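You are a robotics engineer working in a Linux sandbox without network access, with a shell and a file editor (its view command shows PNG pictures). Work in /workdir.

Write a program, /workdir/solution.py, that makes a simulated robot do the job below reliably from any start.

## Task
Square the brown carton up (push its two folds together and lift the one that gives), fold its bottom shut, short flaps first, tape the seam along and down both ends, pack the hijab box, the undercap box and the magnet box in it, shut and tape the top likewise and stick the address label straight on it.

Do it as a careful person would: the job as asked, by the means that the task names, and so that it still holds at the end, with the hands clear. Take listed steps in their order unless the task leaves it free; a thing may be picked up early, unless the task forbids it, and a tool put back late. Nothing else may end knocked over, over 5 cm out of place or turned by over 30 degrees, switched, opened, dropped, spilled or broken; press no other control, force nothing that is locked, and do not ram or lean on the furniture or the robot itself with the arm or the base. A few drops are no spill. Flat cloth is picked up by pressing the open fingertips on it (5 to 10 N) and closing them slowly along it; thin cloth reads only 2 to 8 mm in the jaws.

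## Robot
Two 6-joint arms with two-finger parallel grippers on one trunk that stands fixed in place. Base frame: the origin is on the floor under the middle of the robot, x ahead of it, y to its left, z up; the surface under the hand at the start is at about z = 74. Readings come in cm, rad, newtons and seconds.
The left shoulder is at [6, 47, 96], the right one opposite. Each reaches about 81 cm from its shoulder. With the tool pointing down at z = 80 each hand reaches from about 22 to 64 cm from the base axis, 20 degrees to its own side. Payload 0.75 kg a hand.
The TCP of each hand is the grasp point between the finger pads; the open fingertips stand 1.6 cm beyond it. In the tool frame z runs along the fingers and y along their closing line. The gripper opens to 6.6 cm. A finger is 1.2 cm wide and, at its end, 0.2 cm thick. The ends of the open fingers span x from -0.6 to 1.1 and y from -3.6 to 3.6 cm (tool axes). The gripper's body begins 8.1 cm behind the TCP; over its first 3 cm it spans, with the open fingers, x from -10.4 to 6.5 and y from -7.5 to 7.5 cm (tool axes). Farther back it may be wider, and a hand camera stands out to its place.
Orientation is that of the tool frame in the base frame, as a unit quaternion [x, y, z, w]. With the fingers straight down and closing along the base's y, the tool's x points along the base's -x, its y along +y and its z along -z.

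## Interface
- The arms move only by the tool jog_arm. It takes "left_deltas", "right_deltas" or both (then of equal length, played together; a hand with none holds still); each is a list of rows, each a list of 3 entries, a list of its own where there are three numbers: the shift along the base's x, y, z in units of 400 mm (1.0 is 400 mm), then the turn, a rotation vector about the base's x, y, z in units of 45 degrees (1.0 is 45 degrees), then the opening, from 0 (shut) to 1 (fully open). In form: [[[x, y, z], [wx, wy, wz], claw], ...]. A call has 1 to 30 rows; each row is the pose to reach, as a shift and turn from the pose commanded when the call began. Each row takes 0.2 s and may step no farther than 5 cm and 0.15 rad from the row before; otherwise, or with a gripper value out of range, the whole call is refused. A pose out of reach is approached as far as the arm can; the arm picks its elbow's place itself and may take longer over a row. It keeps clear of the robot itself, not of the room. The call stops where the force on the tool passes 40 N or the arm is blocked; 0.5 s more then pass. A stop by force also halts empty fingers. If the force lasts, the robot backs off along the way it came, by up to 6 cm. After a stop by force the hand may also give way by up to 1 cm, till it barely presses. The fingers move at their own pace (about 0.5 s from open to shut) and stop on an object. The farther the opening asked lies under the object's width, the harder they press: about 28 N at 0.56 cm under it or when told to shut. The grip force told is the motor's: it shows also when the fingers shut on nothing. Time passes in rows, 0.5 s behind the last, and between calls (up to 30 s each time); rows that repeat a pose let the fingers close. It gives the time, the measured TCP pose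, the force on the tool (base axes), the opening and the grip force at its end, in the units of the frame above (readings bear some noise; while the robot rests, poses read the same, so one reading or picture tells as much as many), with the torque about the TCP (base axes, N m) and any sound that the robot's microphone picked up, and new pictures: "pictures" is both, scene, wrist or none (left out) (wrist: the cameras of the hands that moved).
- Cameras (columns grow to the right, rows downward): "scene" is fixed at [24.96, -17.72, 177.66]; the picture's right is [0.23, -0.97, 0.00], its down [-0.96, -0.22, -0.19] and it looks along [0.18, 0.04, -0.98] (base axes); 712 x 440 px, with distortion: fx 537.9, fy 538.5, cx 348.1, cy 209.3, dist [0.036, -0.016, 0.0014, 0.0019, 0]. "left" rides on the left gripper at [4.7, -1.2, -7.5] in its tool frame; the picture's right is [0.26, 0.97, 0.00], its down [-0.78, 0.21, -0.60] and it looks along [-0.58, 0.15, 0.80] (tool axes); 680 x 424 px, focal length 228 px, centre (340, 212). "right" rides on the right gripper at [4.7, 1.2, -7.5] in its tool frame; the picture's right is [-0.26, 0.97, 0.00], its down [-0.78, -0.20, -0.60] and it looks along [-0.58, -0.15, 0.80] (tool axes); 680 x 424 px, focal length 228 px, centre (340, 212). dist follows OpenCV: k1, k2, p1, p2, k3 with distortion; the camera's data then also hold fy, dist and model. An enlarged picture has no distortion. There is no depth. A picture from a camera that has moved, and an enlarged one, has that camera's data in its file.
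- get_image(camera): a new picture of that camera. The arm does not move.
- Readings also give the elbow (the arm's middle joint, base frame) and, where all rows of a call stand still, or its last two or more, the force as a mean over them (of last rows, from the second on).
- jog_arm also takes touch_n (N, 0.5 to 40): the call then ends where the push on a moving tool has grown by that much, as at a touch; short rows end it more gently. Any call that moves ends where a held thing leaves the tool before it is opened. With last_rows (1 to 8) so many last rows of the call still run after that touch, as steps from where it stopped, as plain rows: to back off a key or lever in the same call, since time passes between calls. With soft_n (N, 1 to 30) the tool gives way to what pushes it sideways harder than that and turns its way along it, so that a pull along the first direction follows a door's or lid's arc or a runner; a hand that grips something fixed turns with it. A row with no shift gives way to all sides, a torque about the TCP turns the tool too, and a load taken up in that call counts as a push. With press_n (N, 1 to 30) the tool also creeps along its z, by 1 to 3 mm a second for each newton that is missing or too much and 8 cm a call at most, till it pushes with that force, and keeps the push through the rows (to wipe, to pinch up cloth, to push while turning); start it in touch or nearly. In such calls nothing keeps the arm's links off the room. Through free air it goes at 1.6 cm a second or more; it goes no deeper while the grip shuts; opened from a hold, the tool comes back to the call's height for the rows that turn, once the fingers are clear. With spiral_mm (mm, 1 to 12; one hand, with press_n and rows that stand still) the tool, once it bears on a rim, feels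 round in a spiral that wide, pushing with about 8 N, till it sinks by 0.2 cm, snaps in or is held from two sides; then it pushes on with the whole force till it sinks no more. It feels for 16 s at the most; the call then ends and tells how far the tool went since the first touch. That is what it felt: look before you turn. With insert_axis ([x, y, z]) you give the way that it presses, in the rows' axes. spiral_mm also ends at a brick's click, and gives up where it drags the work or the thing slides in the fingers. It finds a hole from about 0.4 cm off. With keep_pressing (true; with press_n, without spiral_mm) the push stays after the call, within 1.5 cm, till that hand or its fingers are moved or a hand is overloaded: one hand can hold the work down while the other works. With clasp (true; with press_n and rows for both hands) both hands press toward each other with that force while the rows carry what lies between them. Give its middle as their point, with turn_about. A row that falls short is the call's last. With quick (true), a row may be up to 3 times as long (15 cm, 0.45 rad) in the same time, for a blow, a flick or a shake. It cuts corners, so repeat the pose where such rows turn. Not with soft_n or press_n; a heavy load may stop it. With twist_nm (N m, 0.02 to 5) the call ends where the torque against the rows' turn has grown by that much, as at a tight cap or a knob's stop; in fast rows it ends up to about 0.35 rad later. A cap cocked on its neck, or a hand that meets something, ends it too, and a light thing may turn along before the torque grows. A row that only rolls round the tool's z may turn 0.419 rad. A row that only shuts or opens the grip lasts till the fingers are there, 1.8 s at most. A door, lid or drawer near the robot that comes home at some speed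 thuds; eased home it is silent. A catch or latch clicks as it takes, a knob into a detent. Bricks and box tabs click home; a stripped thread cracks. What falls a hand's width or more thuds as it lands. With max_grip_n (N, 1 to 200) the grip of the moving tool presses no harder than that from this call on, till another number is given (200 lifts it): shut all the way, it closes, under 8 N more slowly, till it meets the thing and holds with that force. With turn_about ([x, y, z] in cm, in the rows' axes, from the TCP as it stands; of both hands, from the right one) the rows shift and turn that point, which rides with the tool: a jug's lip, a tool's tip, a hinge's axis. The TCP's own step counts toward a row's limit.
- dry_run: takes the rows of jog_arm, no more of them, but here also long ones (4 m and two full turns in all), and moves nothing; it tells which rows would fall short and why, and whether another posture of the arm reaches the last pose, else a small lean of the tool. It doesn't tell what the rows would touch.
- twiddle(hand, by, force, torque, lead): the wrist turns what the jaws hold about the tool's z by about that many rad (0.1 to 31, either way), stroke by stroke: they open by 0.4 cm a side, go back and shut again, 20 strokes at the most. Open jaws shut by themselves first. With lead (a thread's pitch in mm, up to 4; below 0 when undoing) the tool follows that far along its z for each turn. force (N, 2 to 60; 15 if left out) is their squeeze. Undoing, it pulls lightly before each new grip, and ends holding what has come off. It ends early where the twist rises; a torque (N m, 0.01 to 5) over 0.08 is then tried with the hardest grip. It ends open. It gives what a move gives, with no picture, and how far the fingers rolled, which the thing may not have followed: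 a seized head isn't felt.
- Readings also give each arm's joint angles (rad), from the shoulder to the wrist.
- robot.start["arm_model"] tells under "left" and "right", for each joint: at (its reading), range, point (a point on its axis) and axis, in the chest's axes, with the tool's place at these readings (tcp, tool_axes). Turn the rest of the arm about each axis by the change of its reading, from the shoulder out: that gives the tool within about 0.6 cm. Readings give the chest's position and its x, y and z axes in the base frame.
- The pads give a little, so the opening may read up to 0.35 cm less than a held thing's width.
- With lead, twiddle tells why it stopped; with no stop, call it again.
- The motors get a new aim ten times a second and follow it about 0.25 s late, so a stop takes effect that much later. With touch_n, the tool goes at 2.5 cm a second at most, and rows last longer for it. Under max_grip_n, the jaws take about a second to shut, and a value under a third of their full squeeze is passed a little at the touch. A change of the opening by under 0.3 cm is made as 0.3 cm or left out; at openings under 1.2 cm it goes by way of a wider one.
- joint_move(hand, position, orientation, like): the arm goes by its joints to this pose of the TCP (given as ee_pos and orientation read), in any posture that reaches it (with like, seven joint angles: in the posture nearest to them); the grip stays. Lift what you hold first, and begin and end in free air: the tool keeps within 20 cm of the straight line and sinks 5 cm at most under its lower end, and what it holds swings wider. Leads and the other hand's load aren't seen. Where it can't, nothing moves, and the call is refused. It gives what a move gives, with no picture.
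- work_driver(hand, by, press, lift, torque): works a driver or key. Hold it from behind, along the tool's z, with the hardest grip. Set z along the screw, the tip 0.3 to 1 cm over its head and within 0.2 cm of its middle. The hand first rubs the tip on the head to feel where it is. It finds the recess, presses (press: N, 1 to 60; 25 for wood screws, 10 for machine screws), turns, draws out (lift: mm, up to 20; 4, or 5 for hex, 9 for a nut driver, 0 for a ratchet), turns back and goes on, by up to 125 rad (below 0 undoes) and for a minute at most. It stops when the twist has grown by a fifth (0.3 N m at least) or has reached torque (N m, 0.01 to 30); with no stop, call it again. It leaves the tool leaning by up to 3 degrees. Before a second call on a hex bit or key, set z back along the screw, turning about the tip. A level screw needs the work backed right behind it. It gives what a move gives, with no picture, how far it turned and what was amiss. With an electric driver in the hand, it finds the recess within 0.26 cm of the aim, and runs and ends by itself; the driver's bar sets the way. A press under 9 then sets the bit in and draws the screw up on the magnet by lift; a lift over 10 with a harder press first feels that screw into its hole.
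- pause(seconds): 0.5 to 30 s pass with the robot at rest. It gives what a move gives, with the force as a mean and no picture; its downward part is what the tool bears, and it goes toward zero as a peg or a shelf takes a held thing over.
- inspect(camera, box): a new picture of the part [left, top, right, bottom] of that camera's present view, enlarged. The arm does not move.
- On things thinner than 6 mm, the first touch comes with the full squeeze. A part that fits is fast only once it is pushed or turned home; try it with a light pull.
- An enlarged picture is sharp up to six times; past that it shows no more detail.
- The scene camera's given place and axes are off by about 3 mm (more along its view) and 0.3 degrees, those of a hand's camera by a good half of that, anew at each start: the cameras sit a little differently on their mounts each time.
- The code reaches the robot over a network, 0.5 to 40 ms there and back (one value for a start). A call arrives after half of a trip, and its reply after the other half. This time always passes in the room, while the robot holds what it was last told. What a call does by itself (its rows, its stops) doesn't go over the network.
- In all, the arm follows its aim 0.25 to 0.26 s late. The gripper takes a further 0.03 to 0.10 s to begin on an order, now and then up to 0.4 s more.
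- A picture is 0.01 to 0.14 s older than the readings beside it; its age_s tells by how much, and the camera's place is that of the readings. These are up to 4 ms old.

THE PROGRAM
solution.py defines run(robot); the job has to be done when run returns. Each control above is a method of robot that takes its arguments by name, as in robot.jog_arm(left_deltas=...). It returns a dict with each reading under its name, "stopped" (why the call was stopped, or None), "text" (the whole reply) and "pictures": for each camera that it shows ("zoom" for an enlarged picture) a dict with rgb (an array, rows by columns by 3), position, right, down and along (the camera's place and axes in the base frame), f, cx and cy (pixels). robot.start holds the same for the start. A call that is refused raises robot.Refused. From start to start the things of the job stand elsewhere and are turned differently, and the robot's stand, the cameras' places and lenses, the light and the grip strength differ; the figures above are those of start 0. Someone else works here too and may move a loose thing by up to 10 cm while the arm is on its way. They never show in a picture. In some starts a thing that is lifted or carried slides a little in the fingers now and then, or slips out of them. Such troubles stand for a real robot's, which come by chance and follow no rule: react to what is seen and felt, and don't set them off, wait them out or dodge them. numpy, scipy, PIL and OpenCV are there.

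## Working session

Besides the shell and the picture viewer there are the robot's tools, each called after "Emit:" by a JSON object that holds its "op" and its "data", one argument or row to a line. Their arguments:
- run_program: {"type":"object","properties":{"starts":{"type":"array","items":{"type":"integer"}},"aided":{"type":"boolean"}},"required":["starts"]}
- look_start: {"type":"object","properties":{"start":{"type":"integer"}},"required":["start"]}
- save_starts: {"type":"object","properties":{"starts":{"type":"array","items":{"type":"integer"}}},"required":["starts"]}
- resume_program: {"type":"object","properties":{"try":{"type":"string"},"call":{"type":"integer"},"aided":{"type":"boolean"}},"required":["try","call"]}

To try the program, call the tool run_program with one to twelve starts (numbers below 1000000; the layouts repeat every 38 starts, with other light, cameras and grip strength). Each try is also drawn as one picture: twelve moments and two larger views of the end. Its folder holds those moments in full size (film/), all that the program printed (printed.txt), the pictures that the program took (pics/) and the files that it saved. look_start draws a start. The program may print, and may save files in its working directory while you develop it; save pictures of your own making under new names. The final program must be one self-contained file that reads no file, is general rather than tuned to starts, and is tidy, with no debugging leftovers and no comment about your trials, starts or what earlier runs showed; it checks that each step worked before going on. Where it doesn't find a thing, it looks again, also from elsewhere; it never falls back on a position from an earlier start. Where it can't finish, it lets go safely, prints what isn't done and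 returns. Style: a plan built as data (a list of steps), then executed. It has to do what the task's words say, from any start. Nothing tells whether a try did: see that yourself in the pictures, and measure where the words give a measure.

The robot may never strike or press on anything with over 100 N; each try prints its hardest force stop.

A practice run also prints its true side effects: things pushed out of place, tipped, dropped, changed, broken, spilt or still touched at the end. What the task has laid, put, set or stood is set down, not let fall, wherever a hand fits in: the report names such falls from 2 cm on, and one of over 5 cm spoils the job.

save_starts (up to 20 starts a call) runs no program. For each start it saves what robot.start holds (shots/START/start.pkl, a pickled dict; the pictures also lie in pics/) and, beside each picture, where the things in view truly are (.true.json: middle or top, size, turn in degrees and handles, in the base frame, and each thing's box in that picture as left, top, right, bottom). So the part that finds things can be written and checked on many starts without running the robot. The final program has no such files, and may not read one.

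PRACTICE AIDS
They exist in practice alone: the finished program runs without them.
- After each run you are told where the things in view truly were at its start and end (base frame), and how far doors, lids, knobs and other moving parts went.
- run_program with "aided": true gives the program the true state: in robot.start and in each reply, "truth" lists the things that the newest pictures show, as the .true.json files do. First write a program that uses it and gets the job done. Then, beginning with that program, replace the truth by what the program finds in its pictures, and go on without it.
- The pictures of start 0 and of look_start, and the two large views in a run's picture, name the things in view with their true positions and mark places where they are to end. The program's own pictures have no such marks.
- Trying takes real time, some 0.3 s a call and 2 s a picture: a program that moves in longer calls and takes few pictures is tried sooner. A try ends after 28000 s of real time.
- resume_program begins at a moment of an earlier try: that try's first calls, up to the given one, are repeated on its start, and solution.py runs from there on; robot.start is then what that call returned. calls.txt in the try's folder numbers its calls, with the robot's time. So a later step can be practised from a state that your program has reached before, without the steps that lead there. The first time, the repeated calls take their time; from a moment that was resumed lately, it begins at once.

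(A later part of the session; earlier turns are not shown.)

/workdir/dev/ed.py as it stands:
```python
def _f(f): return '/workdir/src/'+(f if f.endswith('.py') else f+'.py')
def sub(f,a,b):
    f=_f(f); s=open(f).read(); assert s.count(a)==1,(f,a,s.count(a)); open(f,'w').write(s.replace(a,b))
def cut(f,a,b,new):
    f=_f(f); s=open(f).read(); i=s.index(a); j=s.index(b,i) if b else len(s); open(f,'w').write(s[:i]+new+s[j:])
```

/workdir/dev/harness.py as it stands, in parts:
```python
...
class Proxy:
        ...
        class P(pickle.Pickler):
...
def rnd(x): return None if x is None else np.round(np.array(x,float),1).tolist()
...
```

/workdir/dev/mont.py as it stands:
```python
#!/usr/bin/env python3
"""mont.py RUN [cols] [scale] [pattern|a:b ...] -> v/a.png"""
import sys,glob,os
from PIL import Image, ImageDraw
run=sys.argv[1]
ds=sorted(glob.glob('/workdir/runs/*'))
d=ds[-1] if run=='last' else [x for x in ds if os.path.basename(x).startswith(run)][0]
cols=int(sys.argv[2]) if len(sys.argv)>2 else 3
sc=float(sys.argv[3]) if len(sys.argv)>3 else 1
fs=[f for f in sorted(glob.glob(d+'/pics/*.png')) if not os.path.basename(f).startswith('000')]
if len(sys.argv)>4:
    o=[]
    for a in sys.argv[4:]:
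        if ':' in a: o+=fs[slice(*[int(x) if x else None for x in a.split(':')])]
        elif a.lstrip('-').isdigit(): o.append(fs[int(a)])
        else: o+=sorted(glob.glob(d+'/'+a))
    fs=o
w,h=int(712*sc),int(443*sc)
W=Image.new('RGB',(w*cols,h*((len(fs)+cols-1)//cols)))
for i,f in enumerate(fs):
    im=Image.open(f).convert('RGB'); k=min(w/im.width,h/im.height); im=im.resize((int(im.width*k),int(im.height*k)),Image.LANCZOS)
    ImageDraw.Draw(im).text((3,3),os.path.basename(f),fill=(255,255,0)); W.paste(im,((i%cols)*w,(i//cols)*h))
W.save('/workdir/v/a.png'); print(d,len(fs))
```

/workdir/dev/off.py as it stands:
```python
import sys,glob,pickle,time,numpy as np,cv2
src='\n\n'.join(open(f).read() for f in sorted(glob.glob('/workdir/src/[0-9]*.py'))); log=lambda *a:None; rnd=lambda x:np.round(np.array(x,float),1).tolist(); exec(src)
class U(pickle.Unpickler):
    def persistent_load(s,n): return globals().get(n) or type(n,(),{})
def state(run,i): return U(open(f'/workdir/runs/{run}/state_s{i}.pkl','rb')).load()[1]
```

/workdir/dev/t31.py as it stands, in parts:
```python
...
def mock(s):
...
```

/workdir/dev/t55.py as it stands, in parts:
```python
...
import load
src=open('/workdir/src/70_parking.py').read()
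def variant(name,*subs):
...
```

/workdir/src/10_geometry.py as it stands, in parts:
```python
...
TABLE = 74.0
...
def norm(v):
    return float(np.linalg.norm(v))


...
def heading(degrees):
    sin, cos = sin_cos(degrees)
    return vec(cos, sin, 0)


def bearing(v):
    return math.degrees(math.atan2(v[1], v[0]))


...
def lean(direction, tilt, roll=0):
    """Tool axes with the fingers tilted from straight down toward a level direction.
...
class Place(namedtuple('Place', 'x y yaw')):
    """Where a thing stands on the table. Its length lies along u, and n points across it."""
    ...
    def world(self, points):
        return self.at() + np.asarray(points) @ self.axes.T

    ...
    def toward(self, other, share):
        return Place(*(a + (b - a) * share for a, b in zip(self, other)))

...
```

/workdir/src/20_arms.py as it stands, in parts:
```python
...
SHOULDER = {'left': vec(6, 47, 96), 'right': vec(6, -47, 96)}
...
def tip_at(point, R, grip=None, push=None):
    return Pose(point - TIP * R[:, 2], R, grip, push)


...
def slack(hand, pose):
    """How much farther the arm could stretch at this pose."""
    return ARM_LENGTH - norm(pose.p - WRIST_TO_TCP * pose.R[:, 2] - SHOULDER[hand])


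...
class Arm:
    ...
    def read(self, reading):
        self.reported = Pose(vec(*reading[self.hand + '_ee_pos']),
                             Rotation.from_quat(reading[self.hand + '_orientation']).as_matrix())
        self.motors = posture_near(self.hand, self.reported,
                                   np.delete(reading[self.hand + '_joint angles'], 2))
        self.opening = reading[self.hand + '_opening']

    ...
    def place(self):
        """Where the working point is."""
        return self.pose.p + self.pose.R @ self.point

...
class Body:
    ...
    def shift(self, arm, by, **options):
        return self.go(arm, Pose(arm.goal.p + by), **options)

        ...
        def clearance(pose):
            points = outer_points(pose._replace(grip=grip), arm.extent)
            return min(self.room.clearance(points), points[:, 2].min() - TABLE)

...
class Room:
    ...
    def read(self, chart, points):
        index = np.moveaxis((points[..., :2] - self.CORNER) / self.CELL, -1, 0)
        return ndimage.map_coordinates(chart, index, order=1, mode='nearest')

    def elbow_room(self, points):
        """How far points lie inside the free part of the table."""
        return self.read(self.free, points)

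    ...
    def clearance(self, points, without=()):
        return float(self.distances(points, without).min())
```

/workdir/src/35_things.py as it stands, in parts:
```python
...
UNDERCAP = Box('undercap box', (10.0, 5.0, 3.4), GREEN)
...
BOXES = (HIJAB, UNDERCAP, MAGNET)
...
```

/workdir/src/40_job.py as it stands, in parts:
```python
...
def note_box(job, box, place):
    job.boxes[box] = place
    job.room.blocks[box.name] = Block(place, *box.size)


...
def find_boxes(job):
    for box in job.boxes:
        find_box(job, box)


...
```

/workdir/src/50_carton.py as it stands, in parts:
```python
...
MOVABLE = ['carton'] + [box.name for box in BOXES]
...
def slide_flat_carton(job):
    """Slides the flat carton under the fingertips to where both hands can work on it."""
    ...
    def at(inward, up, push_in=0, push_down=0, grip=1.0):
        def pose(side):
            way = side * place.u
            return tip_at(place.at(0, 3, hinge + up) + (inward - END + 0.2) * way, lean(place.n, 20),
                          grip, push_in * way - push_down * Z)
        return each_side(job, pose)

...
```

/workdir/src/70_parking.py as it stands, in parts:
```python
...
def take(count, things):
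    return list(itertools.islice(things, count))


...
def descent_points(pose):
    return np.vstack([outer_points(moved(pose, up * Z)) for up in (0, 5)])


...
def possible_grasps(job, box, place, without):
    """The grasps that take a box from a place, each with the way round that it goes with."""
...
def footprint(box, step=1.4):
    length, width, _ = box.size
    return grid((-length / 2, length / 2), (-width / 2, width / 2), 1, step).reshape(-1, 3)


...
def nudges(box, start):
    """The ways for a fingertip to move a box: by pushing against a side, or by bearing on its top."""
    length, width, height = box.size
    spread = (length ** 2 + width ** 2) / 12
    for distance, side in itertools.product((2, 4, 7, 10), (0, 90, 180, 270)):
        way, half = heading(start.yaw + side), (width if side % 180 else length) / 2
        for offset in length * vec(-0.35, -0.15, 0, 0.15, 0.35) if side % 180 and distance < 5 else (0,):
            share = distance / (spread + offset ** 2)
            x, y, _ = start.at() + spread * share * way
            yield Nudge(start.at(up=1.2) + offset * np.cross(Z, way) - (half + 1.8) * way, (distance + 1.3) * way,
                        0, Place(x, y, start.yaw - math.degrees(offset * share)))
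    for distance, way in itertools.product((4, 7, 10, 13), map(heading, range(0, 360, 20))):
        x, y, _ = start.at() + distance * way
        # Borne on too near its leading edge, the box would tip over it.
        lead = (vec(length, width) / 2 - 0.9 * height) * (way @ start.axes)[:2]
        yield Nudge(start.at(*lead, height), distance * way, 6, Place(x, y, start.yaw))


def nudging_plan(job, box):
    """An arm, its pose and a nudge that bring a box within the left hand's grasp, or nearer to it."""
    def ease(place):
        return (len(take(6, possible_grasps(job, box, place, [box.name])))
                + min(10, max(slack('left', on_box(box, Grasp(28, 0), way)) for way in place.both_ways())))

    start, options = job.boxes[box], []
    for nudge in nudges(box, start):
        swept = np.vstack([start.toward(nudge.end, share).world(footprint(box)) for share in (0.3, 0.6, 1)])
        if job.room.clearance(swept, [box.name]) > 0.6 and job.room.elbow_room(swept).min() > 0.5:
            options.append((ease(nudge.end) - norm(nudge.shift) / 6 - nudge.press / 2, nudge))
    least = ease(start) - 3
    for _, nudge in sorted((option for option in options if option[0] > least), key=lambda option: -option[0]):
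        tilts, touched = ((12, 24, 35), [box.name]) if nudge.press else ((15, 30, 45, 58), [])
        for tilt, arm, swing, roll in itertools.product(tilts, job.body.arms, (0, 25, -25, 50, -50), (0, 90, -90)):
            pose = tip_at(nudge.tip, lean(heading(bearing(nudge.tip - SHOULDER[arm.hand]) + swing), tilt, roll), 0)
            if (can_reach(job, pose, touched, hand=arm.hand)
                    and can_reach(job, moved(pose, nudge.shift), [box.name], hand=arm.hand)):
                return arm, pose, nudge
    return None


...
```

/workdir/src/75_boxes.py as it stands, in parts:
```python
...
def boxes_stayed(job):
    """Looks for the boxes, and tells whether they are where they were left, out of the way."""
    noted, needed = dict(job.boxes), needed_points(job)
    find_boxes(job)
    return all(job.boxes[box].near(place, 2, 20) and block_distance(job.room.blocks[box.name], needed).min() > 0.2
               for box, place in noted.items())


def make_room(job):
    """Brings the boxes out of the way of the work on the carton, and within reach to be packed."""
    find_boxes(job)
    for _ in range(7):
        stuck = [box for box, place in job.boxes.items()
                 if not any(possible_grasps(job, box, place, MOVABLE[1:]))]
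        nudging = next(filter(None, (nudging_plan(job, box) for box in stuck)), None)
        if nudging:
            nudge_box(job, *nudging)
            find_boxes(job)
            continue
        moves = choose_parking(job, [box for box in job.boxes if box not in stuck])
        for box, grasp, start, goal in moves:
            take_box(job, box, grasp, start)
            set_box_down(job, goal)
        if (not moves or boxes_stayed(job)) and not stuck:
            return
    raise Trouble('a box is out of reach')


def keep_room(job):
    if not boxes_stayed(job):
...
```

```bash
cd /workdir; grep -H "XX" runs/18[8]_*/log.txt runs/190_*/log.txt | cut -c6-210 | sed 's/log.txt:XX//'; for s in 92 101; do grep -n ">> 15" -A16 runs/190_start$s/log.txt | grep -v "^.*== saved" | sed -n '1,/>> 16/p' | cut -c1-230; done
```

```text
188_start43/ call 431 Trouble('the hijab box is no longer where it was') hover_over:2576 < take_box:2590 < pack:2753
188_start45/ call 420 Trouble('the arm stopped (stopped in row 3 (left hand): the force on the tool passed its limit at 43 N (the readings are from after the stop); the commanded pose is now the 
188_start50/ call 432 Trouble('the long flaps do not stay spread') spread_long_flaps:1943
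188_start53/ call 75 Trouble('the scene camera does not show the right fingertips') calibrate:1272 < survey:1350
188_start53/ call 144 Trouble('the scene camera does not show the right fingertips') calibrate:1272 < survey:1350
188_start54/ call 93 Trouble('the magnet box is no longer where it was') hover_over:2576 < take_box:2590 < make_room:2694
188_start54/ call 278 Trouble('the long flaps do not fold down') fold_long_flaps:1934
188_start62/ call 331 Trouble('the tape gun does not come up') take_gun:2053 < tape_seam:2324
188_start62/ call 371 Trouble('the tape gun does not come up') take_gun:2053 < tape_seam:2324
188_start62/ call 411 Trouble('the tape gun does not come up') take_gun:2053 < tape_seam:2324
188_start62/ call 451 Trouble('the tape gun does not come up') take_gun:2053 < tape_seam:2324
188_start75/ call 470 Trouble('the arm stopped (stopped in row 1 (left hand): the force on the tool passed its limit at 50 N (the readings are from after the stop); the commanded pose is now the 
188_start75/ call 485 Trouble('the arm stopped (stopped in row 1 (left hand): the force on the tool passed its limit at 45 N (the readings are from after the stop); the commanded pose is now the 
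188_start75/ call 500 Trouble('the arm stopped (stopped in row 1 (left hand): the force on the tool passed its limit at 40 N (the readings are from after the stop); the commanded pose is now the 
188_start75/ call 523 Trouble('the arm stopped (stopped in row 1 (left hand): the force on the tool passed its limit at 47 N (the readings are from after the stop); the commanded pose is now the 
190_start100/ call 426 Trouble('the arm stopped (stopped in row 1 (left hand): the force on the tool passed its limit at 40 N (the readings are from after the stop); the commanded pose is now the
190_start101/ call 561 Trouble('the long flaps do not fold down') fold_long_flaps:1944
190_start102/ call 211 Trouble('the left arm cannot reach that') travel:524 < bend_long_flaps:1911 < fold_long_flaps:1938
190_start102/ call 212 Trouble('the left arm cannot reach that') travel:524 < bend_long_flaps:1911 < fold_long_flaps:1938
190_start102/ call 213 Trouble('the left arm cannot reach that') travel:524 < bend_long_flaps:1911 < fold_long_flaps:1938
190_start102/ call 214 Trouble('the left arm cannot reach that') travel:524 < bend_long_flaps:1911 < fold_long_flaps:1938
190_start104/ call 153 Trouble('the arm stopped (stopped in row 1 (right hand): the force on the tool passed its limit at 40 N (the readings are from after the stop); the commanded pose is now th
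190_start113/ call 98 Trouble('the undercap box is no longer where it was') hover_over:2586 < take_box:2600 < make_room:2704
190_start113/ call 662 Trouble('the left arm cannot reach that') travel:524 < reach:545 < take_label:2813 < label_carton:2897
190_start113/ call 666 Trouble('the left arm cannot reach that') travel:524 < reach:545 < take_label:2813 < label_carton:2897
190_start113/ call 670 Trouble('the left arm cannot reach that') travel:524 < reach:545 < take_label:2813 < label_carton:2897
190_start113/ call 674 Trouble('the left arm cannot reach that') travel:524 < reach:545 < take_label:2813 < label_carton:2897
190_start53/ call 124 Trouble('a box is out of reach') make_room:2708
190_start53/ call 132 Trouble('a box is out of reach') make_room:2708
190_start53/ call 140 Trouble('a box is out of reach') make_room:2708
190_start53/ call 148 Trouble('a box is out of reach') make_room:2708
190_start53/ call 156 Trouble('a box is out of reach') make_room:2708
190_start53/ call 164 Trouble('a box is out of reach') make_room:2708
190_start62/ call 255 Trouble('the long flaps do not fold down') fold_long_flaps:1944
190_start75/ call 649 Trouble('the left arm cannot reach that') travel:524 < reach:545 < take_label:2813 < label_carton:2897
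190_start75/ call 651 Trouble('the left arm cannot reach that') travel:524 < reach:545 < take_label:2813 < label_carton:2897
190_start75/ call 653 Trouble('the left arm cannot reach that') travel:524 < reach:545 < take_label:2813 < label_carton:2897
190_start75/ call 655 Trouble('the left arm cannot reach that') travel:524 < reach:545 < take_label:2813 < label_carton:2897
190_start76/ call 475 Trouble('the carton is no longer where it was') confirm_carton:1424 < pack:2765
190_start76/ call 746 Trouble('the arm stopped (stopped in row 6 (left hand): the held thing left the tool; the commanded pose is now the measured one)') move:436 < go:441 < take_label:2825 < lab
190_start76/ call 762 Trouble('the label does not hang from the fingers') stick_label:2870 < label_carton:2898
190_start76/ call 776 Trouble('the label does not hang from the fingers') stick_label:2870 < label_carton:2898
190_start76/ call 790 Trouble('the label does not hang from the fingers') stick_label:2870 < label_carton:2898
190_start90/ call 475 Trouble('the magnet box has slid in the fingers') pack:2768
190_start90/ call 501 Trouble('the magnet box has slid in the fingers') pack:2768
190_start92/ call 587 Trouble('the long flaps do not fold down') fold_long_flaps:1944
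169:>> 15 fold the long top flaps call 565 t=1110 17:20:33
170-   fit_standing_carton ([37.3, -6.3, -46.1], (-42, 90, -36, 85, 0)) TRUE [37.2, -5.9, -47.0] {'btf': -43, 'rtf': 94, 'bw': 92, 'rw': 88} (79.2, 90) 3.7s
171-   confirm [0.1, 0.1, 0.0] 0 0.65 0.65
172-   fit_standing_carton ([32.5, -10.6, -43.5], (np.float64(50.0), 90, 0, 85, 0)) TRUE [32.6, -10.1, -44.0] {'btf': 52, 'rtf': 94, 'bw': 92, 'rw': 88} (79.2, 90) 4.3s
173-XX call 587 Trouble('the long flaps do not fold down') fold_long_flaps:1944
174-   fit_standing_carton ([32.5, -10.7, -44.2], (np.float64(50.0), 90, 0, 84, 0)) TRUE [32.6, -10.1, -44.0] {'btf': 52, 'rtf': 94, 'bw': 92, 'rw': 88} (79.2, 90) 7.1s
175-   confirm [-0.1, 0.2, 0.0] -1 0.47 0.47
176-   squeeze 4 missing 0.1 F [-0.9, 4.2, -0.7] [1.9, -3.5, -0.2] lag [0.2, 0.0] give 0.13 0.24
177-   fit_standing_carton ([37.1, -4.1, -47.3], (np.float64(50.0), 90, 6, 84, 0)) TRUE [37.1, -3.5, -47.0] {'btf': 52, 'rtf': 94, 'bw': 92} (79.2, 90) 3.2s
178-   confirm [0.2, -0.0, 0.0] 1 0.6 0.59
179-   fit_standing_carton ([36.8, -4.2, -47.2], (np.float64(50.0), 90, np.float64(50.0), 90, 0)) TRUE [36.9, -3.8, -48.0] {'btf': 52, 'rtf': 94, 'bw': 92} (79.2, 90) 3.4s
181->> 16 tape the top call 616 t=1213 17:22:11
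170:>> 15 fold the long top flaps call 538 t=1080 17:19:56
171-   fit_standing_carton ([36.5, -7.9, -45.0], (-48, 90, -36, 85, 0)) TRUE [36.1, -7.7, -46.0] {'btf': -44, 'rtf': 92, 'bw': 92} (79.3, 90) 10.9s
172-   confirm [0.1, 0.0, 0.0] 0 0.63 0.63
173-   fit_standing_carton ([31.8, -12.5, -38.7], (48, 90, 6, 85, 0)) TRUE [31.6, -12.2, -39.0] {'btf': 41, 'rtf': 92, 'bw': 92, 'rw': 88} (79.2, 90) 5.3s
174-XX call 561 Trouble('the long flaps do not fold down') fold_long_flaps:1944
175-   fit_standing_carton ([31.8, -12.4, -38.6], (42, 90, 6, 85, 0)) TRUE [31.6, -12.2, -39.0] {'btf': 41, 'rtf': 92, 'bw': 92, 'rw': 88} (79.2, 90) 7.6s
176-   confirm [0.7, 0.2, 0.0] 4 0.54 0.55
177-   squeeze 4 missing -0.4 F [0.5, -2.4, -5.6] [1.9, -5.2, 1.0] lag [-0.1, 0.4] give 0.11 0.26
178-   !! call 571 stopped in row 6 (left hand): the held thing left the tool; the commanded pose is now the measured one 
179-   fit_standing_carton ([37.3, -6.3, -48.4], (42, 90, 6, 85, 0)) TRUE [37.0, -6.1, -49.0] {'btf': 41, 'rtf': 92} (79.2, 90) 6.0s
180-   confirm [0.2, -0.1, 0.0] 1 0.53 0.53
181-   fit_standing_carton ([37.0, -6.8, -49.0], (np.float64(42.0), 90, 54, 85, 0)) TRUE [36.6, -6.5, -50.0] {'btf': 41, 'rtf': 92} (79.2, 90) 3.7s
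182-   confirm [0.2, 0.8, 0.0] 1 0.3 0.3
183-   fit_standing_carton ([36.3, -7.1, -50.7], (54, 90, np.float64(54.0), 85, 0)) TRUE [36.0, -6.9, -51.0] {'btf': 53, 'rtf': 92, 'rw': 88} (79.2, 90) 10.3s
185->> 16 tape the top call 613 t=1235 17:22:31
```

```bash
cd /workdir; sed -n '/>> 1 /,/XX/p' runs/190_start53/log.txt | cut -c1-200; ls runs/190_start53/pics | grep scene.png | tr '\n' ' '; cat > dev/t110.py <<'E'
exec(open('/workdir/dev/off.py').read())
job=state('190_start53',1)
print(job.boxes, job.label, job.carton, job.room.edge)
t=time.time()
for b in BOXES: print(b.name, take(3,possible_grasps(job,b,job.boxes[b],MOVABLE[1:])))
print(nudging_plan(job,UNDERCAP),time.time()-t)
E
python dev/t110.py; python dev/mont.py 190_start53 2 1.1 $(cd runs/190_start53; ls pics/*scene.png | sed -n '3p;$p')
```

```text
>> 1 move the boxes out of the way call 75 t=147 16:55:01
   find_boxes h [44.5, 5.1, -179.1] T ([44.4, 4.9, 75.9], 1.0) u [63.1, 6.5, 146.4] T ([62.8, 6.3, 75.7], 146.0) m [48.7, 26.4, 120.1] T ([48.5, 26.1, 75.3], -59.0) 37.8s
   nudge_box left tip [57.8, 4.9, 75.2] shift [1.8, 2.7, 0.0] press 0 end [63.6, 7.3, 128.7] z [3.9, -3.2, -8.7] 5.9s
   find_boxes h [44.6, 5.1, -179.3] T ([44.4, 4.9, 75.9], 1.0) u [64.8, 7.7, 126.2] T ([64.6, 7.5, 75.7], 126.0) m [48.8, 26.4, 120.6] T ([48.5, 26.1, 75.3], -59.0) 34.3s
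   choose_parking [37.0, -4.0, -49.0] [41.0, -10.0, -73.0] h [0.0, 0.0] [39.5, 25.0, 105.0] 34.4s
   look_closely hijab box [44.4, 4.7, -178.8] exp [44.6, 5.1, -179.3] TRUE ([44.4, 4.9, 75.9], 1.0, 0) 3.0s
   hold_now hijab box [-0.0, 0.0, -0.1] -0.6 0.42
   find_boxes h [39.9, 25.1, 104.2] T ([39.6, 24.9, 75.9], -76.0) u [64.8, 7.7, 125.9] T ([64.6, 7.5, 75.7], 126.0) m [48.7, 26.4, 120.7] T ([48.5, 26.1, 75.3], -59.0) 31.9s
   choose_parking [37.0, -4.0, -49.0] [41.0, -10.0, -73.0]  18.2s
   choose_parking [37.0, -4.0, -49.0] [41.0, -10.0, -73.0]  15.5s
   choose_parking [37.0, -4.0, -49.0] [41.0, -10.0, -73.0]  31.5s
   choose_parking [37.0, -4.0, -49.0] [41.0, -10.0, -73.0]  25.4s
   choose_parking [37.0, -4.0, -49.0] [41.0, -10.0, -73.0]  29.3s
XX call 124 Trouble('a box is out of reach') make_room:2708
000_scene.png 007_scene.png 074_scene.png 077_scene.png 083_scene.png 085_scene.png 087_scene.png 089_scene.png 092_scene.png 094_scene.png 097_scene.png 099_scene.png 110_scene.png 113_scene.png 115_scene.png 139_scene.png 142_scene.png 144_scene.png 148_scene.png 151_scene.png 153_scene.png 157_scene.png 160_scene.png 162_scene.png 166_scene.png 169_scene.png 171_scene.png 175_scene.png 178_scene.png 180_scene.png 184_scene.png 187_scene.png 189_scene.png {Box(name='hijab box', size=(13.5, 5.5, 3.8), colour=Colour(hue=0, spread=27, depth=(0.11, 0.7), light=(-1.2, 1.0), pale=True)): Place(x=np.float64(44.55888036117381), y=np.float64(5.14855079006772), yaw=np.float64(-179.26266961542922)), Box(name='undercap box', size=(10.0, 5.0, 3.4), colour=Colour(hue=-118, spread=35, depth=(0.09, 0.7), light=(-1.0, 0.8), pale=False)): Place(x=np.float64(63.039309446254066), y=np.float64(6.505198697068404), yaw=np.float64(146.4011830675864)), Box(name='magnet box', size=(6.5, 4.5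, 2.6), colour=Colour(hue=122, spread=35, depth=(0.15, 1.0), light=(-1.0, 0.8), pale=False)): Place(x=np.float64(48.74905555555555), y=np.float64(26.39980555555556), yaw=np.float64(120.5544279693433))} Place(x=np.float64(61.15909947643979), y=np.float64(19.462041884816752), yaw=np.float64(-1.1677711799733288)) Place(x=np.float64(49.30327272727273), y=np.float64(-10.416727272727274), yaw=np.float64(-89.69268215552857)) 30.0
hijab box [(Grasp(tilt=0, along=0), Place(x=np.float64(44.55888036117381), y=np.float64(5.14855079006772), yaw=np.float64(-179.26266961542922))), (Grasp(tilt=0, along=0), Place(x=np.float64(44.55888036117381), y=np.float64(5.14855079006772), yaw=np.float64(0.7373303845707824))), (Grasp(tilt=0, along=-4.55), Place(x=np.float64(44.55888036117381), y=np.float64(5.14855079006772), yaw=np.float64(0.7373303845707824)))]
undercap box []
magnet box [(Grasp(tilt=0, along=0), Place(x=np.float64(48.74905555555555), y=np.float64(26.39980555555556), yaw=np.float64(120.5544279693433))), (Grasp(tilt=0, along=0), Place(x=np.float64(48.74905555555555), y=np.float64(26.39980555555556), yaw=np.float64(-59.445572030656706))), (Grasp(tilt=0, along=-1.0499999999999998), Place(x=np.float64(48.74905555555555), y=np.float64(26.39980555555556), yaw=np.float64(120.5544279693433)))]
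(<__main__.Arm object at 0x7fc578a0d7f0>, Pose(p=array([60.63868039,  7.82258438, 78.71064327]), R=array([[-0.80592324,  0.17899154,  0.56431353],
       [ 0.14662129,  0.98385061, -0.10266533],
       [-0.57357644,  0.        , -0.81915204]]), grip=0, push=None), Nudge(tip=array([61.54158203,  7.65831985, 77.4       ]), shift=array([-6.57784835,  2.394141  ,  0.        ]), press=6, end=Place(x=np.float64(56.46146110075271), y=np.float64(8.899339700348087), yaw=np.float64(146.4011830675864)))) 0.5082879066467285
/workdir/runs/190_start53 2
```

View /workdir/v/a.png

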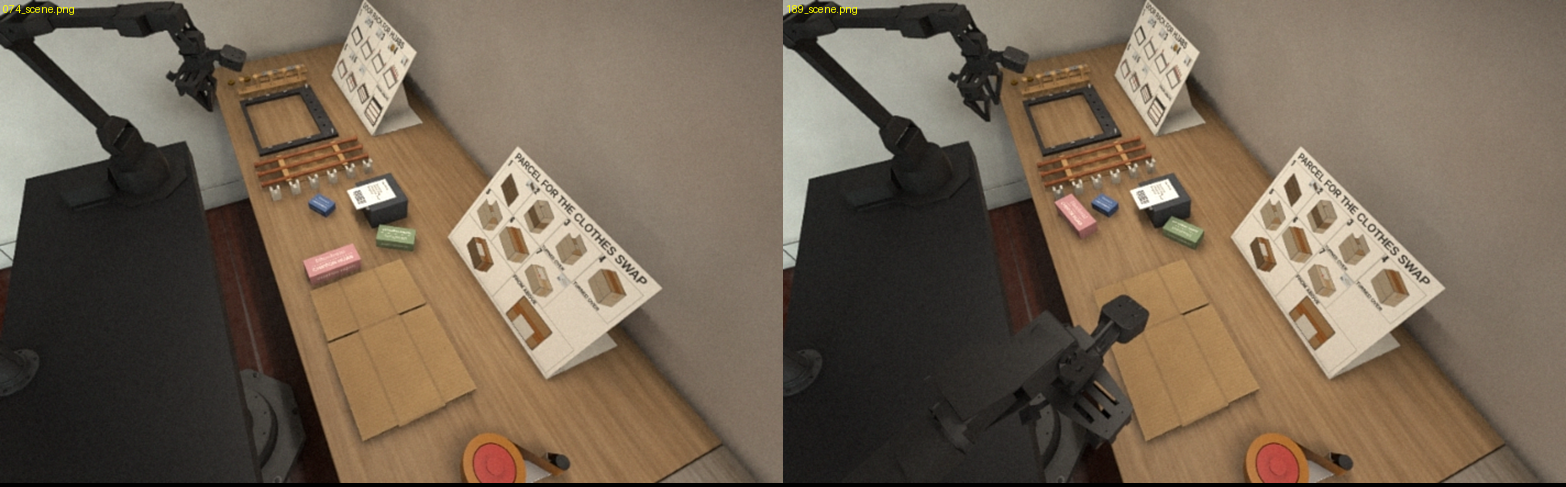

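```bash
cd /workdir/dev; nproc; cat > t111.py <<'E'
from t31 import *
import multiprocessing as mp
def one(a):
    s,seed=a; rng=np.random.default_rng(seed); j=mock(s); o=''
    for b in BOXES: note_box(j,b,Place(*(np.array(j.boxes[b])+rng.normal(0,1,3)*(.3,.3,1))))
    for k in range(6):
      stuck=[b for b in BOXES if not any(possible_grasps(j,b,j.boxes[b],MOVABLE[1:]))]
      d=next(((b,d) for b in stuck for d in [nudging_plan(j,b)] if d),None)
      if not d: break
      b,(arm,p,nu)=d; st=j.boxes[b]; share=rng.uniform(.7,1.0) if nu.press else rng.uniform(.8,1.6)
      e=st.toward(nu.end,share); e=e._replace(yaw=st.yaw+(nu.end.yaw-st.yaw)*rng.uniform(.7,1.3)+rng.normal(0,10 if nu.press else 4))
      o+=f'{b.name[0]}{"D" if nu.press else "P"}{arm.hand[0]}{round(math.degrees(math.acos(-p.R[2,2])))}({nu.shift[0]:.0f},{nu.shift[1]:.0f}) '; note_box(j,b,e)
    return s,o+('STUCK' if stuck else '')
if __name__=='__main__':
    with mp.Pool(8) as P:
        first=P.map(one,[(s,k) for s in range(38) for k in range(2)])
        L=sorted({s for s,o in first if o})
        R=P.map(one,[(s,k) for s in L for k in range(10)])
    for s in L: print(s,' | '.join(o for t,o in R if t==s))
E
time python t111.py
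```

```text
2
0 hPr15(-0,5)  | hPr15(-0,5)  | hPr15(-0,5)  | hPr30(-0,8)  | hPr30(-0,8)  | hPr30(-0,8)  |  | hPr15(-0,5)  | hPr30(0,8)  | 
9 mDl12(-3,6)  | mPl15(3,-1)  | mDl12(-3,6)  | mDl12(-3,6)  | mDl12(-3,6)  | mDl12(-3,6)  | mDl12(-3,6)  | mDl12(-3,6)  | mDl12(-3,6)  | mDl12(-3,6) 
12 mDl24(-9,-3)  | mDl24(-9,-3)  | mDl24(-9,-3)  | mDl24(-9,-3)  | mDl24(-9,-3)  | mDl24(-9,-3)  | mDl24(-9,-3)  | mDl24(-9,-3)  | mDl24(-9,-3)  | mDl24(-9,-3) 
15 uPl30(2,3) STUCK | uDl35(-7,2) uDl24(-3,3) uDl12(-3,3)  | hDl12(2,3) uPl30(3,-2) STUCK | hDl12(1,4) uDl35(-4,1) uDl24(-3,3) STUCK | uPl30(2,3) STUCK | hDl12(2,3) STUCK | uDl35(-7,2) uDl24(-5,4)  | uDl35(-7,2) uDl24(-5,4)  | hDl12(2,3) uPl30(2,3) STUCK | uDl35(-7,2) uDl24(-12,4) 
16 hPr15(-1,8)  | hPr15(-1,8)  | hPr15(-1,8)  | hPr15(-1,8)  | hPr15(-1,8)  | hPr15(-1,8)  | hPr15(-1,8)  | hPr15(-1,8)  | hPr15(-1,8)  | hPr15(-1,8) 
31 hPr30(-1,5)  | hPr30(-1,5)  | hPr30(-1,5)  | hDl35(-2,3)  | hPr30(-1,5)  | hPr30(-0,3)  | hPr30(-1,5)  | hPr30(-1,5)  | hDl35(-1,4)  | hPr30(-1,5) 
32 mPl15(-0,5)  |  |  |  |  |  |  |  |  | mPl15(-0,5) 
37 mDl12(-3,-3)  | mDl12(-3,-3) mDl12(-4,-1)  | mDl12(-3,-3)  | mDl12(-3,-3) mPl15(-0,-3)  | mDl12(-3,-3)  | mDl12(-3,-3)  | mDl12(-2,-3)  | mDl12(-3,-3) mDl12(-4,-1)  | mDl12(-3,-3) mPl15(8,-1)  | mDl12(-3,-3) 
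real	2m28.151s
user	4m34.655s
sys	0m7.987s
```

```bash
cd /workdir/dev; cat > t112.py <<'E'
exec(open('/workdir/dev/off.py').read())
job=state('190_start53',1); box=UNDERCAP
for start in (Place(63.1,6.5,146.4),Place(64.8,7.7,126)):
    note_box(job,box,start); print(start)
    for nudge in nudges(box,start):
        if not nudge.press or round(norm(nudge.shift)) not in (7,): continue
        swept = np.vstack([start.toward(nudge.end, share).world(footprint(box)) for share in (0.3, 0.6, 1)])
        c=job.room.clearance(swept, [box.name])
        if c<0.3: continue
        o=''
        for tilt in (24,35,45,55):
            best=[]
            for swing,roll in itertools.product((0, 25, -25, 50, -50), (0, 90, -90)):
                pose = tip_at(nudge.tip, lean(heading(bearing(nudge.tip - SHOULDER['left']) + swing), tilt, roll), 0)
                P=descent_points(pose)
                best.append((min(job.room.clearance(P,[box.name])-.4,slack('left',pose)-3.5,P[:,2].min()-TABLE-.2),swing,roll))
            o+=f' | {tilt}: {rnd(max(best))}'
        print('  ',rnd(nudge.shift[:2]),round(c,1),len(take(6,possible_grasps(job,box,nudge.end,[box.name]))),len(take(6,possible_grasps(job,box,nudge.end,MOVABLE[1:]))),o)
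E
python t112.py
```

```text
Place(x=63.1, y=6.5, yaw=146.4)
   [7.0, 0.0] 2.0 0 0  | 24: [-5.8, 0.0, 90.0] | 35: [-2.2, 0.0, 90.0] | 45: [0.5, 0.0, -90.0] | 55: [0.2, 25.0, 0.0]
   [-6.6, 2.4] 1.2 0 0  | 24: [-2.2, 0.0, 90.0] | 35: [-0.0, 25.0, 90.0] | 45: [0.8, 25.0, -90.0] | 55: [-0.5, 25.0, -90.0]
   [3.5, -6.1] 0.3 0 0  | 24: [-5.9, 0.0, 90.0] | 35: [-2.3, 0.0, 90.0] | 45: [0.2, 0.0, -90.0] | 55: [0.2, 25.0, 0.0]
   [5.4, -4.5] 1.6 0 0  | 24: [-6.1, 0.0, 90.0] | 35: [-2.5, 0.0, 90.0] | 45: [0.3, 0.0, -90.0] | 55: [0.1, 25.0, 0.0]
   [6.6, -2.4] 1.6 0 0  | 24: [-6.0, 0.0, 90.0] | 35: [-2.4, 0.0, 90.0] | 45: [0.4, 0.0, -90.0] | 55: [0.2, 25.0, 0.0]
Place(x=64.8, y=7.7, yaw=126)
   [1.2, -6.9] 0.9 0 0  | 24: [-6.6, 0.0, 90.0] | 35: [-3.0, 0.0, 90.0] | 45: [-0.4, 0.0, 90.0] | 55: [-0.6, 25.0, 0.0]
   [3.5, -6.1] 2.0 0 0  | 24: [-6.7, 0.0, 90.0] | 35: [-3.1, 0.0, 90.0] | 45: [-0.3, 0.0, -90.0] | 55: [-0.6, 25.0, 0.0]
   [5.4, -4.5] 0.5 0 0  | 24: [-6.6, 0.0, 90.0] | 35: [-3.0, 0.0, 90.0] | 45: [-0.2, 0.0, -90.0] | 55: [-0.6, 25.0, 0.0]
   [6.6, -2.4] 0.3 0 0  | 24: [-6.3, 0.0, 90.0] | 35: [-2.7, 0.0, 90.0] | 45: [-0.2, 0.0, -90.0] | 55: [-0.5, 25.0, 0.0]
```

```bash
cd /workdir; grep -h -A1 "nudge_box" runs/1[6-9]*/log.txt | grep -v "^--" | cut -c1-200 | sed 's/ T (\[[^)]*)//g' | tail -44
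```

```text
   nudge_box left tip [55.8, 6.0, 76.6] shift [-9.4, -3.4, 0.0] press 6 end [46.3, 2.9, 86.1] z [3.1, -2.6, -9.1] 5.7s
   find_boxes h [35.8, 9.5, -155.5] u [37.2, 24.5, 86.5] m [45.9, 2.5, 86.1] 22.0s
   nudge_box right tip [42.3, -12.2, 75.2] shift [-1.1, 8.2, 0.0] press 0 end [40.8, -0.8, -172.4] z [0.9, 2.4, -9.7] 4.4s
   find_boxes h [41.2, -0.2, 168.9] u [36.1, 6.6, 175.8] m [43.0, 17.1, 164.1] 18.5s
   nudge_box left tip [51.9, 20.4, 76.6] shift [-3.1, -2.6, 0.0] press 6 end [49.5, 17.7, 176.2] z [1.8, -1.0, -9.8] 6.0s
   find_boxes h [40.9, -1.3, 91.1] u [33.2, 12.5, 153.1] m [49.2, 17.9, 177.5] 24.6s
   nudge_box left tip [61.6, 7.8, 77.4] shift [-6.6, 2.4, 0.0] press 6 end [56.5, 9.1, 146.2] z [5.6, -1.0, -8.2] 6.3s
   find_boxes h [44.6, 5.3, -179.4] u [56.6, 9.4, 147.6] m [48.8, 26.5, 120.2] 21.0s
   nudge_box left tip [55.0, 10.3, 77.4] shift [-5.4, 4.5, 0.0] press 6 end [51.3, 13.9, 147.6] z [1.7, -1.2, -9.8] 5.8s
   find_boxes h [44.6, 5.3, -179.2] u [51.4, 14.2, 148.1] m [48.8, 26.5, 120.8] 14.5s
   nudge_box left tip [55.5, 5.6, 76.6] shift [-9.4, -3.4, 0.0] press 6 end [46.1, 2.6, 84.8] z [3.1, -2.6, -9.1] 6.9s
   find_boxes h [35.6, 9.3, -155.6] u [36.9, 24.2, 85.6] m [61.8, 8.6, 83.9] 28.1s
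   nudge_box left tip [61.9, 8.5, 76.6] shift [-13.0, 0.0, 0.0] press 6 end [48.8, 8.6, 83.9] z [5.7, -1.0, -8.2] 6.9s
   find_boxes h [35.6, 9.3, -155.4] u [36.9, 24.2, 85.6] m [49.0, 8.8, 84.8] 28.9s
   nudge_box right tip [42.1, -12.2, 75.2] shift [-1.1, 8.2, 0.0] press 0 end [40.5, -0.7, -172.2] z [0.9, 2.4, -9.7] 4.5s
   find_boxes h [41.5, -0.7, 164.5] u [35.9, 6.7, 177.0] m [42.9, 17.2, 163.8] 25.5s
   nudge_box left tip [52.4, 20.3, 76.6] shift [-2.0, -3.5, 0.0] press 6 end [50.8, 16.7, 176.0] z [1.8, -1.0, -9.8] 6.1s
   find_boxes h [40.9, -1.3, 90.8] u [33.3, 12.4, 153.0] m [50.8, 17.0, 176.3] 23.6s
   nudge_box left tip [51.7, 20.5, 76.6] shift [-3.1, -2.6, 0.0] press 6 end [49.3, 17.8, 175.9] z [1.8, -1.0, -9.8] 8.2s
   find_boxes h [40.6, -1.3, 90.8] u [33.0, 12.4, 153.4] m [49.3, 17.9, -183.0] 32.6s
   nudge_box left tip [57.8, 4.9, 75.2] shift [1.8, 2.7, 0.0] press 0 end [63.6, 7.3, 128.7] z [3.9, -3.2, -8.7] 5.9s
   find_boxes h [44.6, 5.1, -179.3] u [64.8, 7.7, 126.2] m [48.8, 26.4, 120.6] 34.3s
   nudge_box left tip [52.1, 20.3, 76.6] shift [-3.1, -2.6, 0.0] press 6 end [49.7, 17.6, 176.0] z [1.8, -1.0, -9.8] 7.1s
   find_boxes h [40.9, -1.3, 90.8] u [33.2, 12.4, 153.1] m [49.6, 17.5, 176.6] 28.1s
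   nudge_box right tip [42.2, -12.2, 75.2] shift [-1.1, 8.2, 0.0] press 0 end [40.6, -0.8, -172.3] z [0.9, 2.4, -9.7] 5.5s
   find_boxes h [51.1, -6.3, -172.4] u [36.0, 6.6, -183.0] m [43.0, 17.1, 163.5] 35.5s
   nudge_box right tip [49.7, -11.0, 75.2] shift [-0.7, 5.3, 0.0] press 0 end [50.7, -3.0, -193.7] z [1.1, 2.3, -9.7] 5.0s
   find_boxes h [51.2, -2.3, 164.5] u [36.0, 6.6, -183.2] m [42.9, 17.1, 164.1] 27.5s
```

```bash
cd /workdir/dev; python - <<'E'
from ed import *
cut('70_parking','def nudging_plan(job, box):','        for tilt, arm, swing, roll in','''def nudging_plan(job, box):
    """An arm, its pose and a nudge that bring a box within the left hand's grasp, or nearer to it."""
    def ease(place):
        return (len(take(5, possible_grasps(job, box, place, [box.name])))
                - max(52.0, norm((place.at() - SHOULDER['left'])[:2])))

    start, options = job.boxes[box], []
    for nudge in nudges(box, start):
        swept = np.vstack([start.toward(nudge.end, share).world(footprint(box)) for share in (0.3, 0.6, 1)])
        if (job.room.clearance(swept, [box.name]) > 0.2 and job.room.clearance(swept, MOVABLE) > 0.6
                and job.room.elbow_room(swept).min() > 0.5):
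            # A push against a side is less sure of its end, and less so the farther out the box is.
            doubt = 0 if nudge.press else np.interp(nudge.end.x, (50, 60), (0, 4))
            options.append((ease(nudge.end) - norm(nudge.shift) / 6 - doubt, nudge))
    least = ease(start) - 1
    for _, nudge in sorted((option for option in options if option[0] > least), key=lambda option: -option[0]):
        tilts, touched = ((12, 24, 35, 43), [box.name]) if nudge.press else ((15, 30, 45, 58), [])
''')
sub('70_parking','for distance, way in itertools.product((4, 7, 10, 13), map(heading, range(0, 360, 20))):','for distance, way in itertools.product((4, 7, 10, 13), map(heading, range(0, 360, 15))):')
sub('75_boxes','''        if (not moves or boxes_stayed(job)) and not stuck:
            return
''','''        if (not moves or boxes_stayed(job)) and not stuck:
            return
        if not moves and job.rim is None:
            slide_flat_carton(job)
            find_boxes(job)
''')
E
sed -i 's/share=rng.uniform(.7,1.0) if nu.press/share=rng.uniform(.93,1.05) if nu.press/; s/rng.normal(0,10 if nu.press else 4)/rng.normal(0,2 if nu.press else 4)/; s/mp.Pool(8)/mp.Pool(2)/; s/^        first=P.map.*$//; s/L=sorted({s for s,o in first if o})/L=[0,9,12,15,16,31,32,37]/; s/for k in range(10)\])/for k in range(10 if s==15 else 4)])/' t111.py; time python t111.py
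```

```text
0 hDr12(-10,3)  | hDr12(-10,3)  | hDr12(-13,3)  | hDr12(-13,3) 
9 mDl12(-10,3)  | mDl12(-9,5)  | mDl12(-7,7)  | mDl12(-9,5) 
12 mDl24(-13,-3)  | mDl24(-13,-3)  | mDl24(-13,-3)  | mDl24(-6,3) 
15 uDl35(-11,6)  | uDl35(-7,2) uDl24(-9,9)  | hDl12(-2,7) uDl35(-7,0)  | hDl12(-2,7) uDl35(-6,3) STUCK | uDl43(-11,6)  | hDl12(-2,7) uDl43(-7,0)  | uDl35(-7,2) uDl12(-9,9)  | uDl35(-11,6)  | hDl12(0,7) uDl43(-6,3) STUCK | uDl35(-10,3) 
16 hDr12(-7,7)  | hDr12(-7,7)  | hDr12(-7,7)  | hDr12(-7,7) 
31 hPr30(-1,5)  | hDl35(-2,3)  | hPr30(-1,5)  | hDl35(-3,3) 
32 mPl15(-0,3)  |  |  | 
37 mDl12(-6,-4)  | mDl12(-3,-3)  | mDl12(-3,-3)  | mDl12(-3,-3) 
real	0m56.164s
user	1m42.190s
sys	0m1.933s
```

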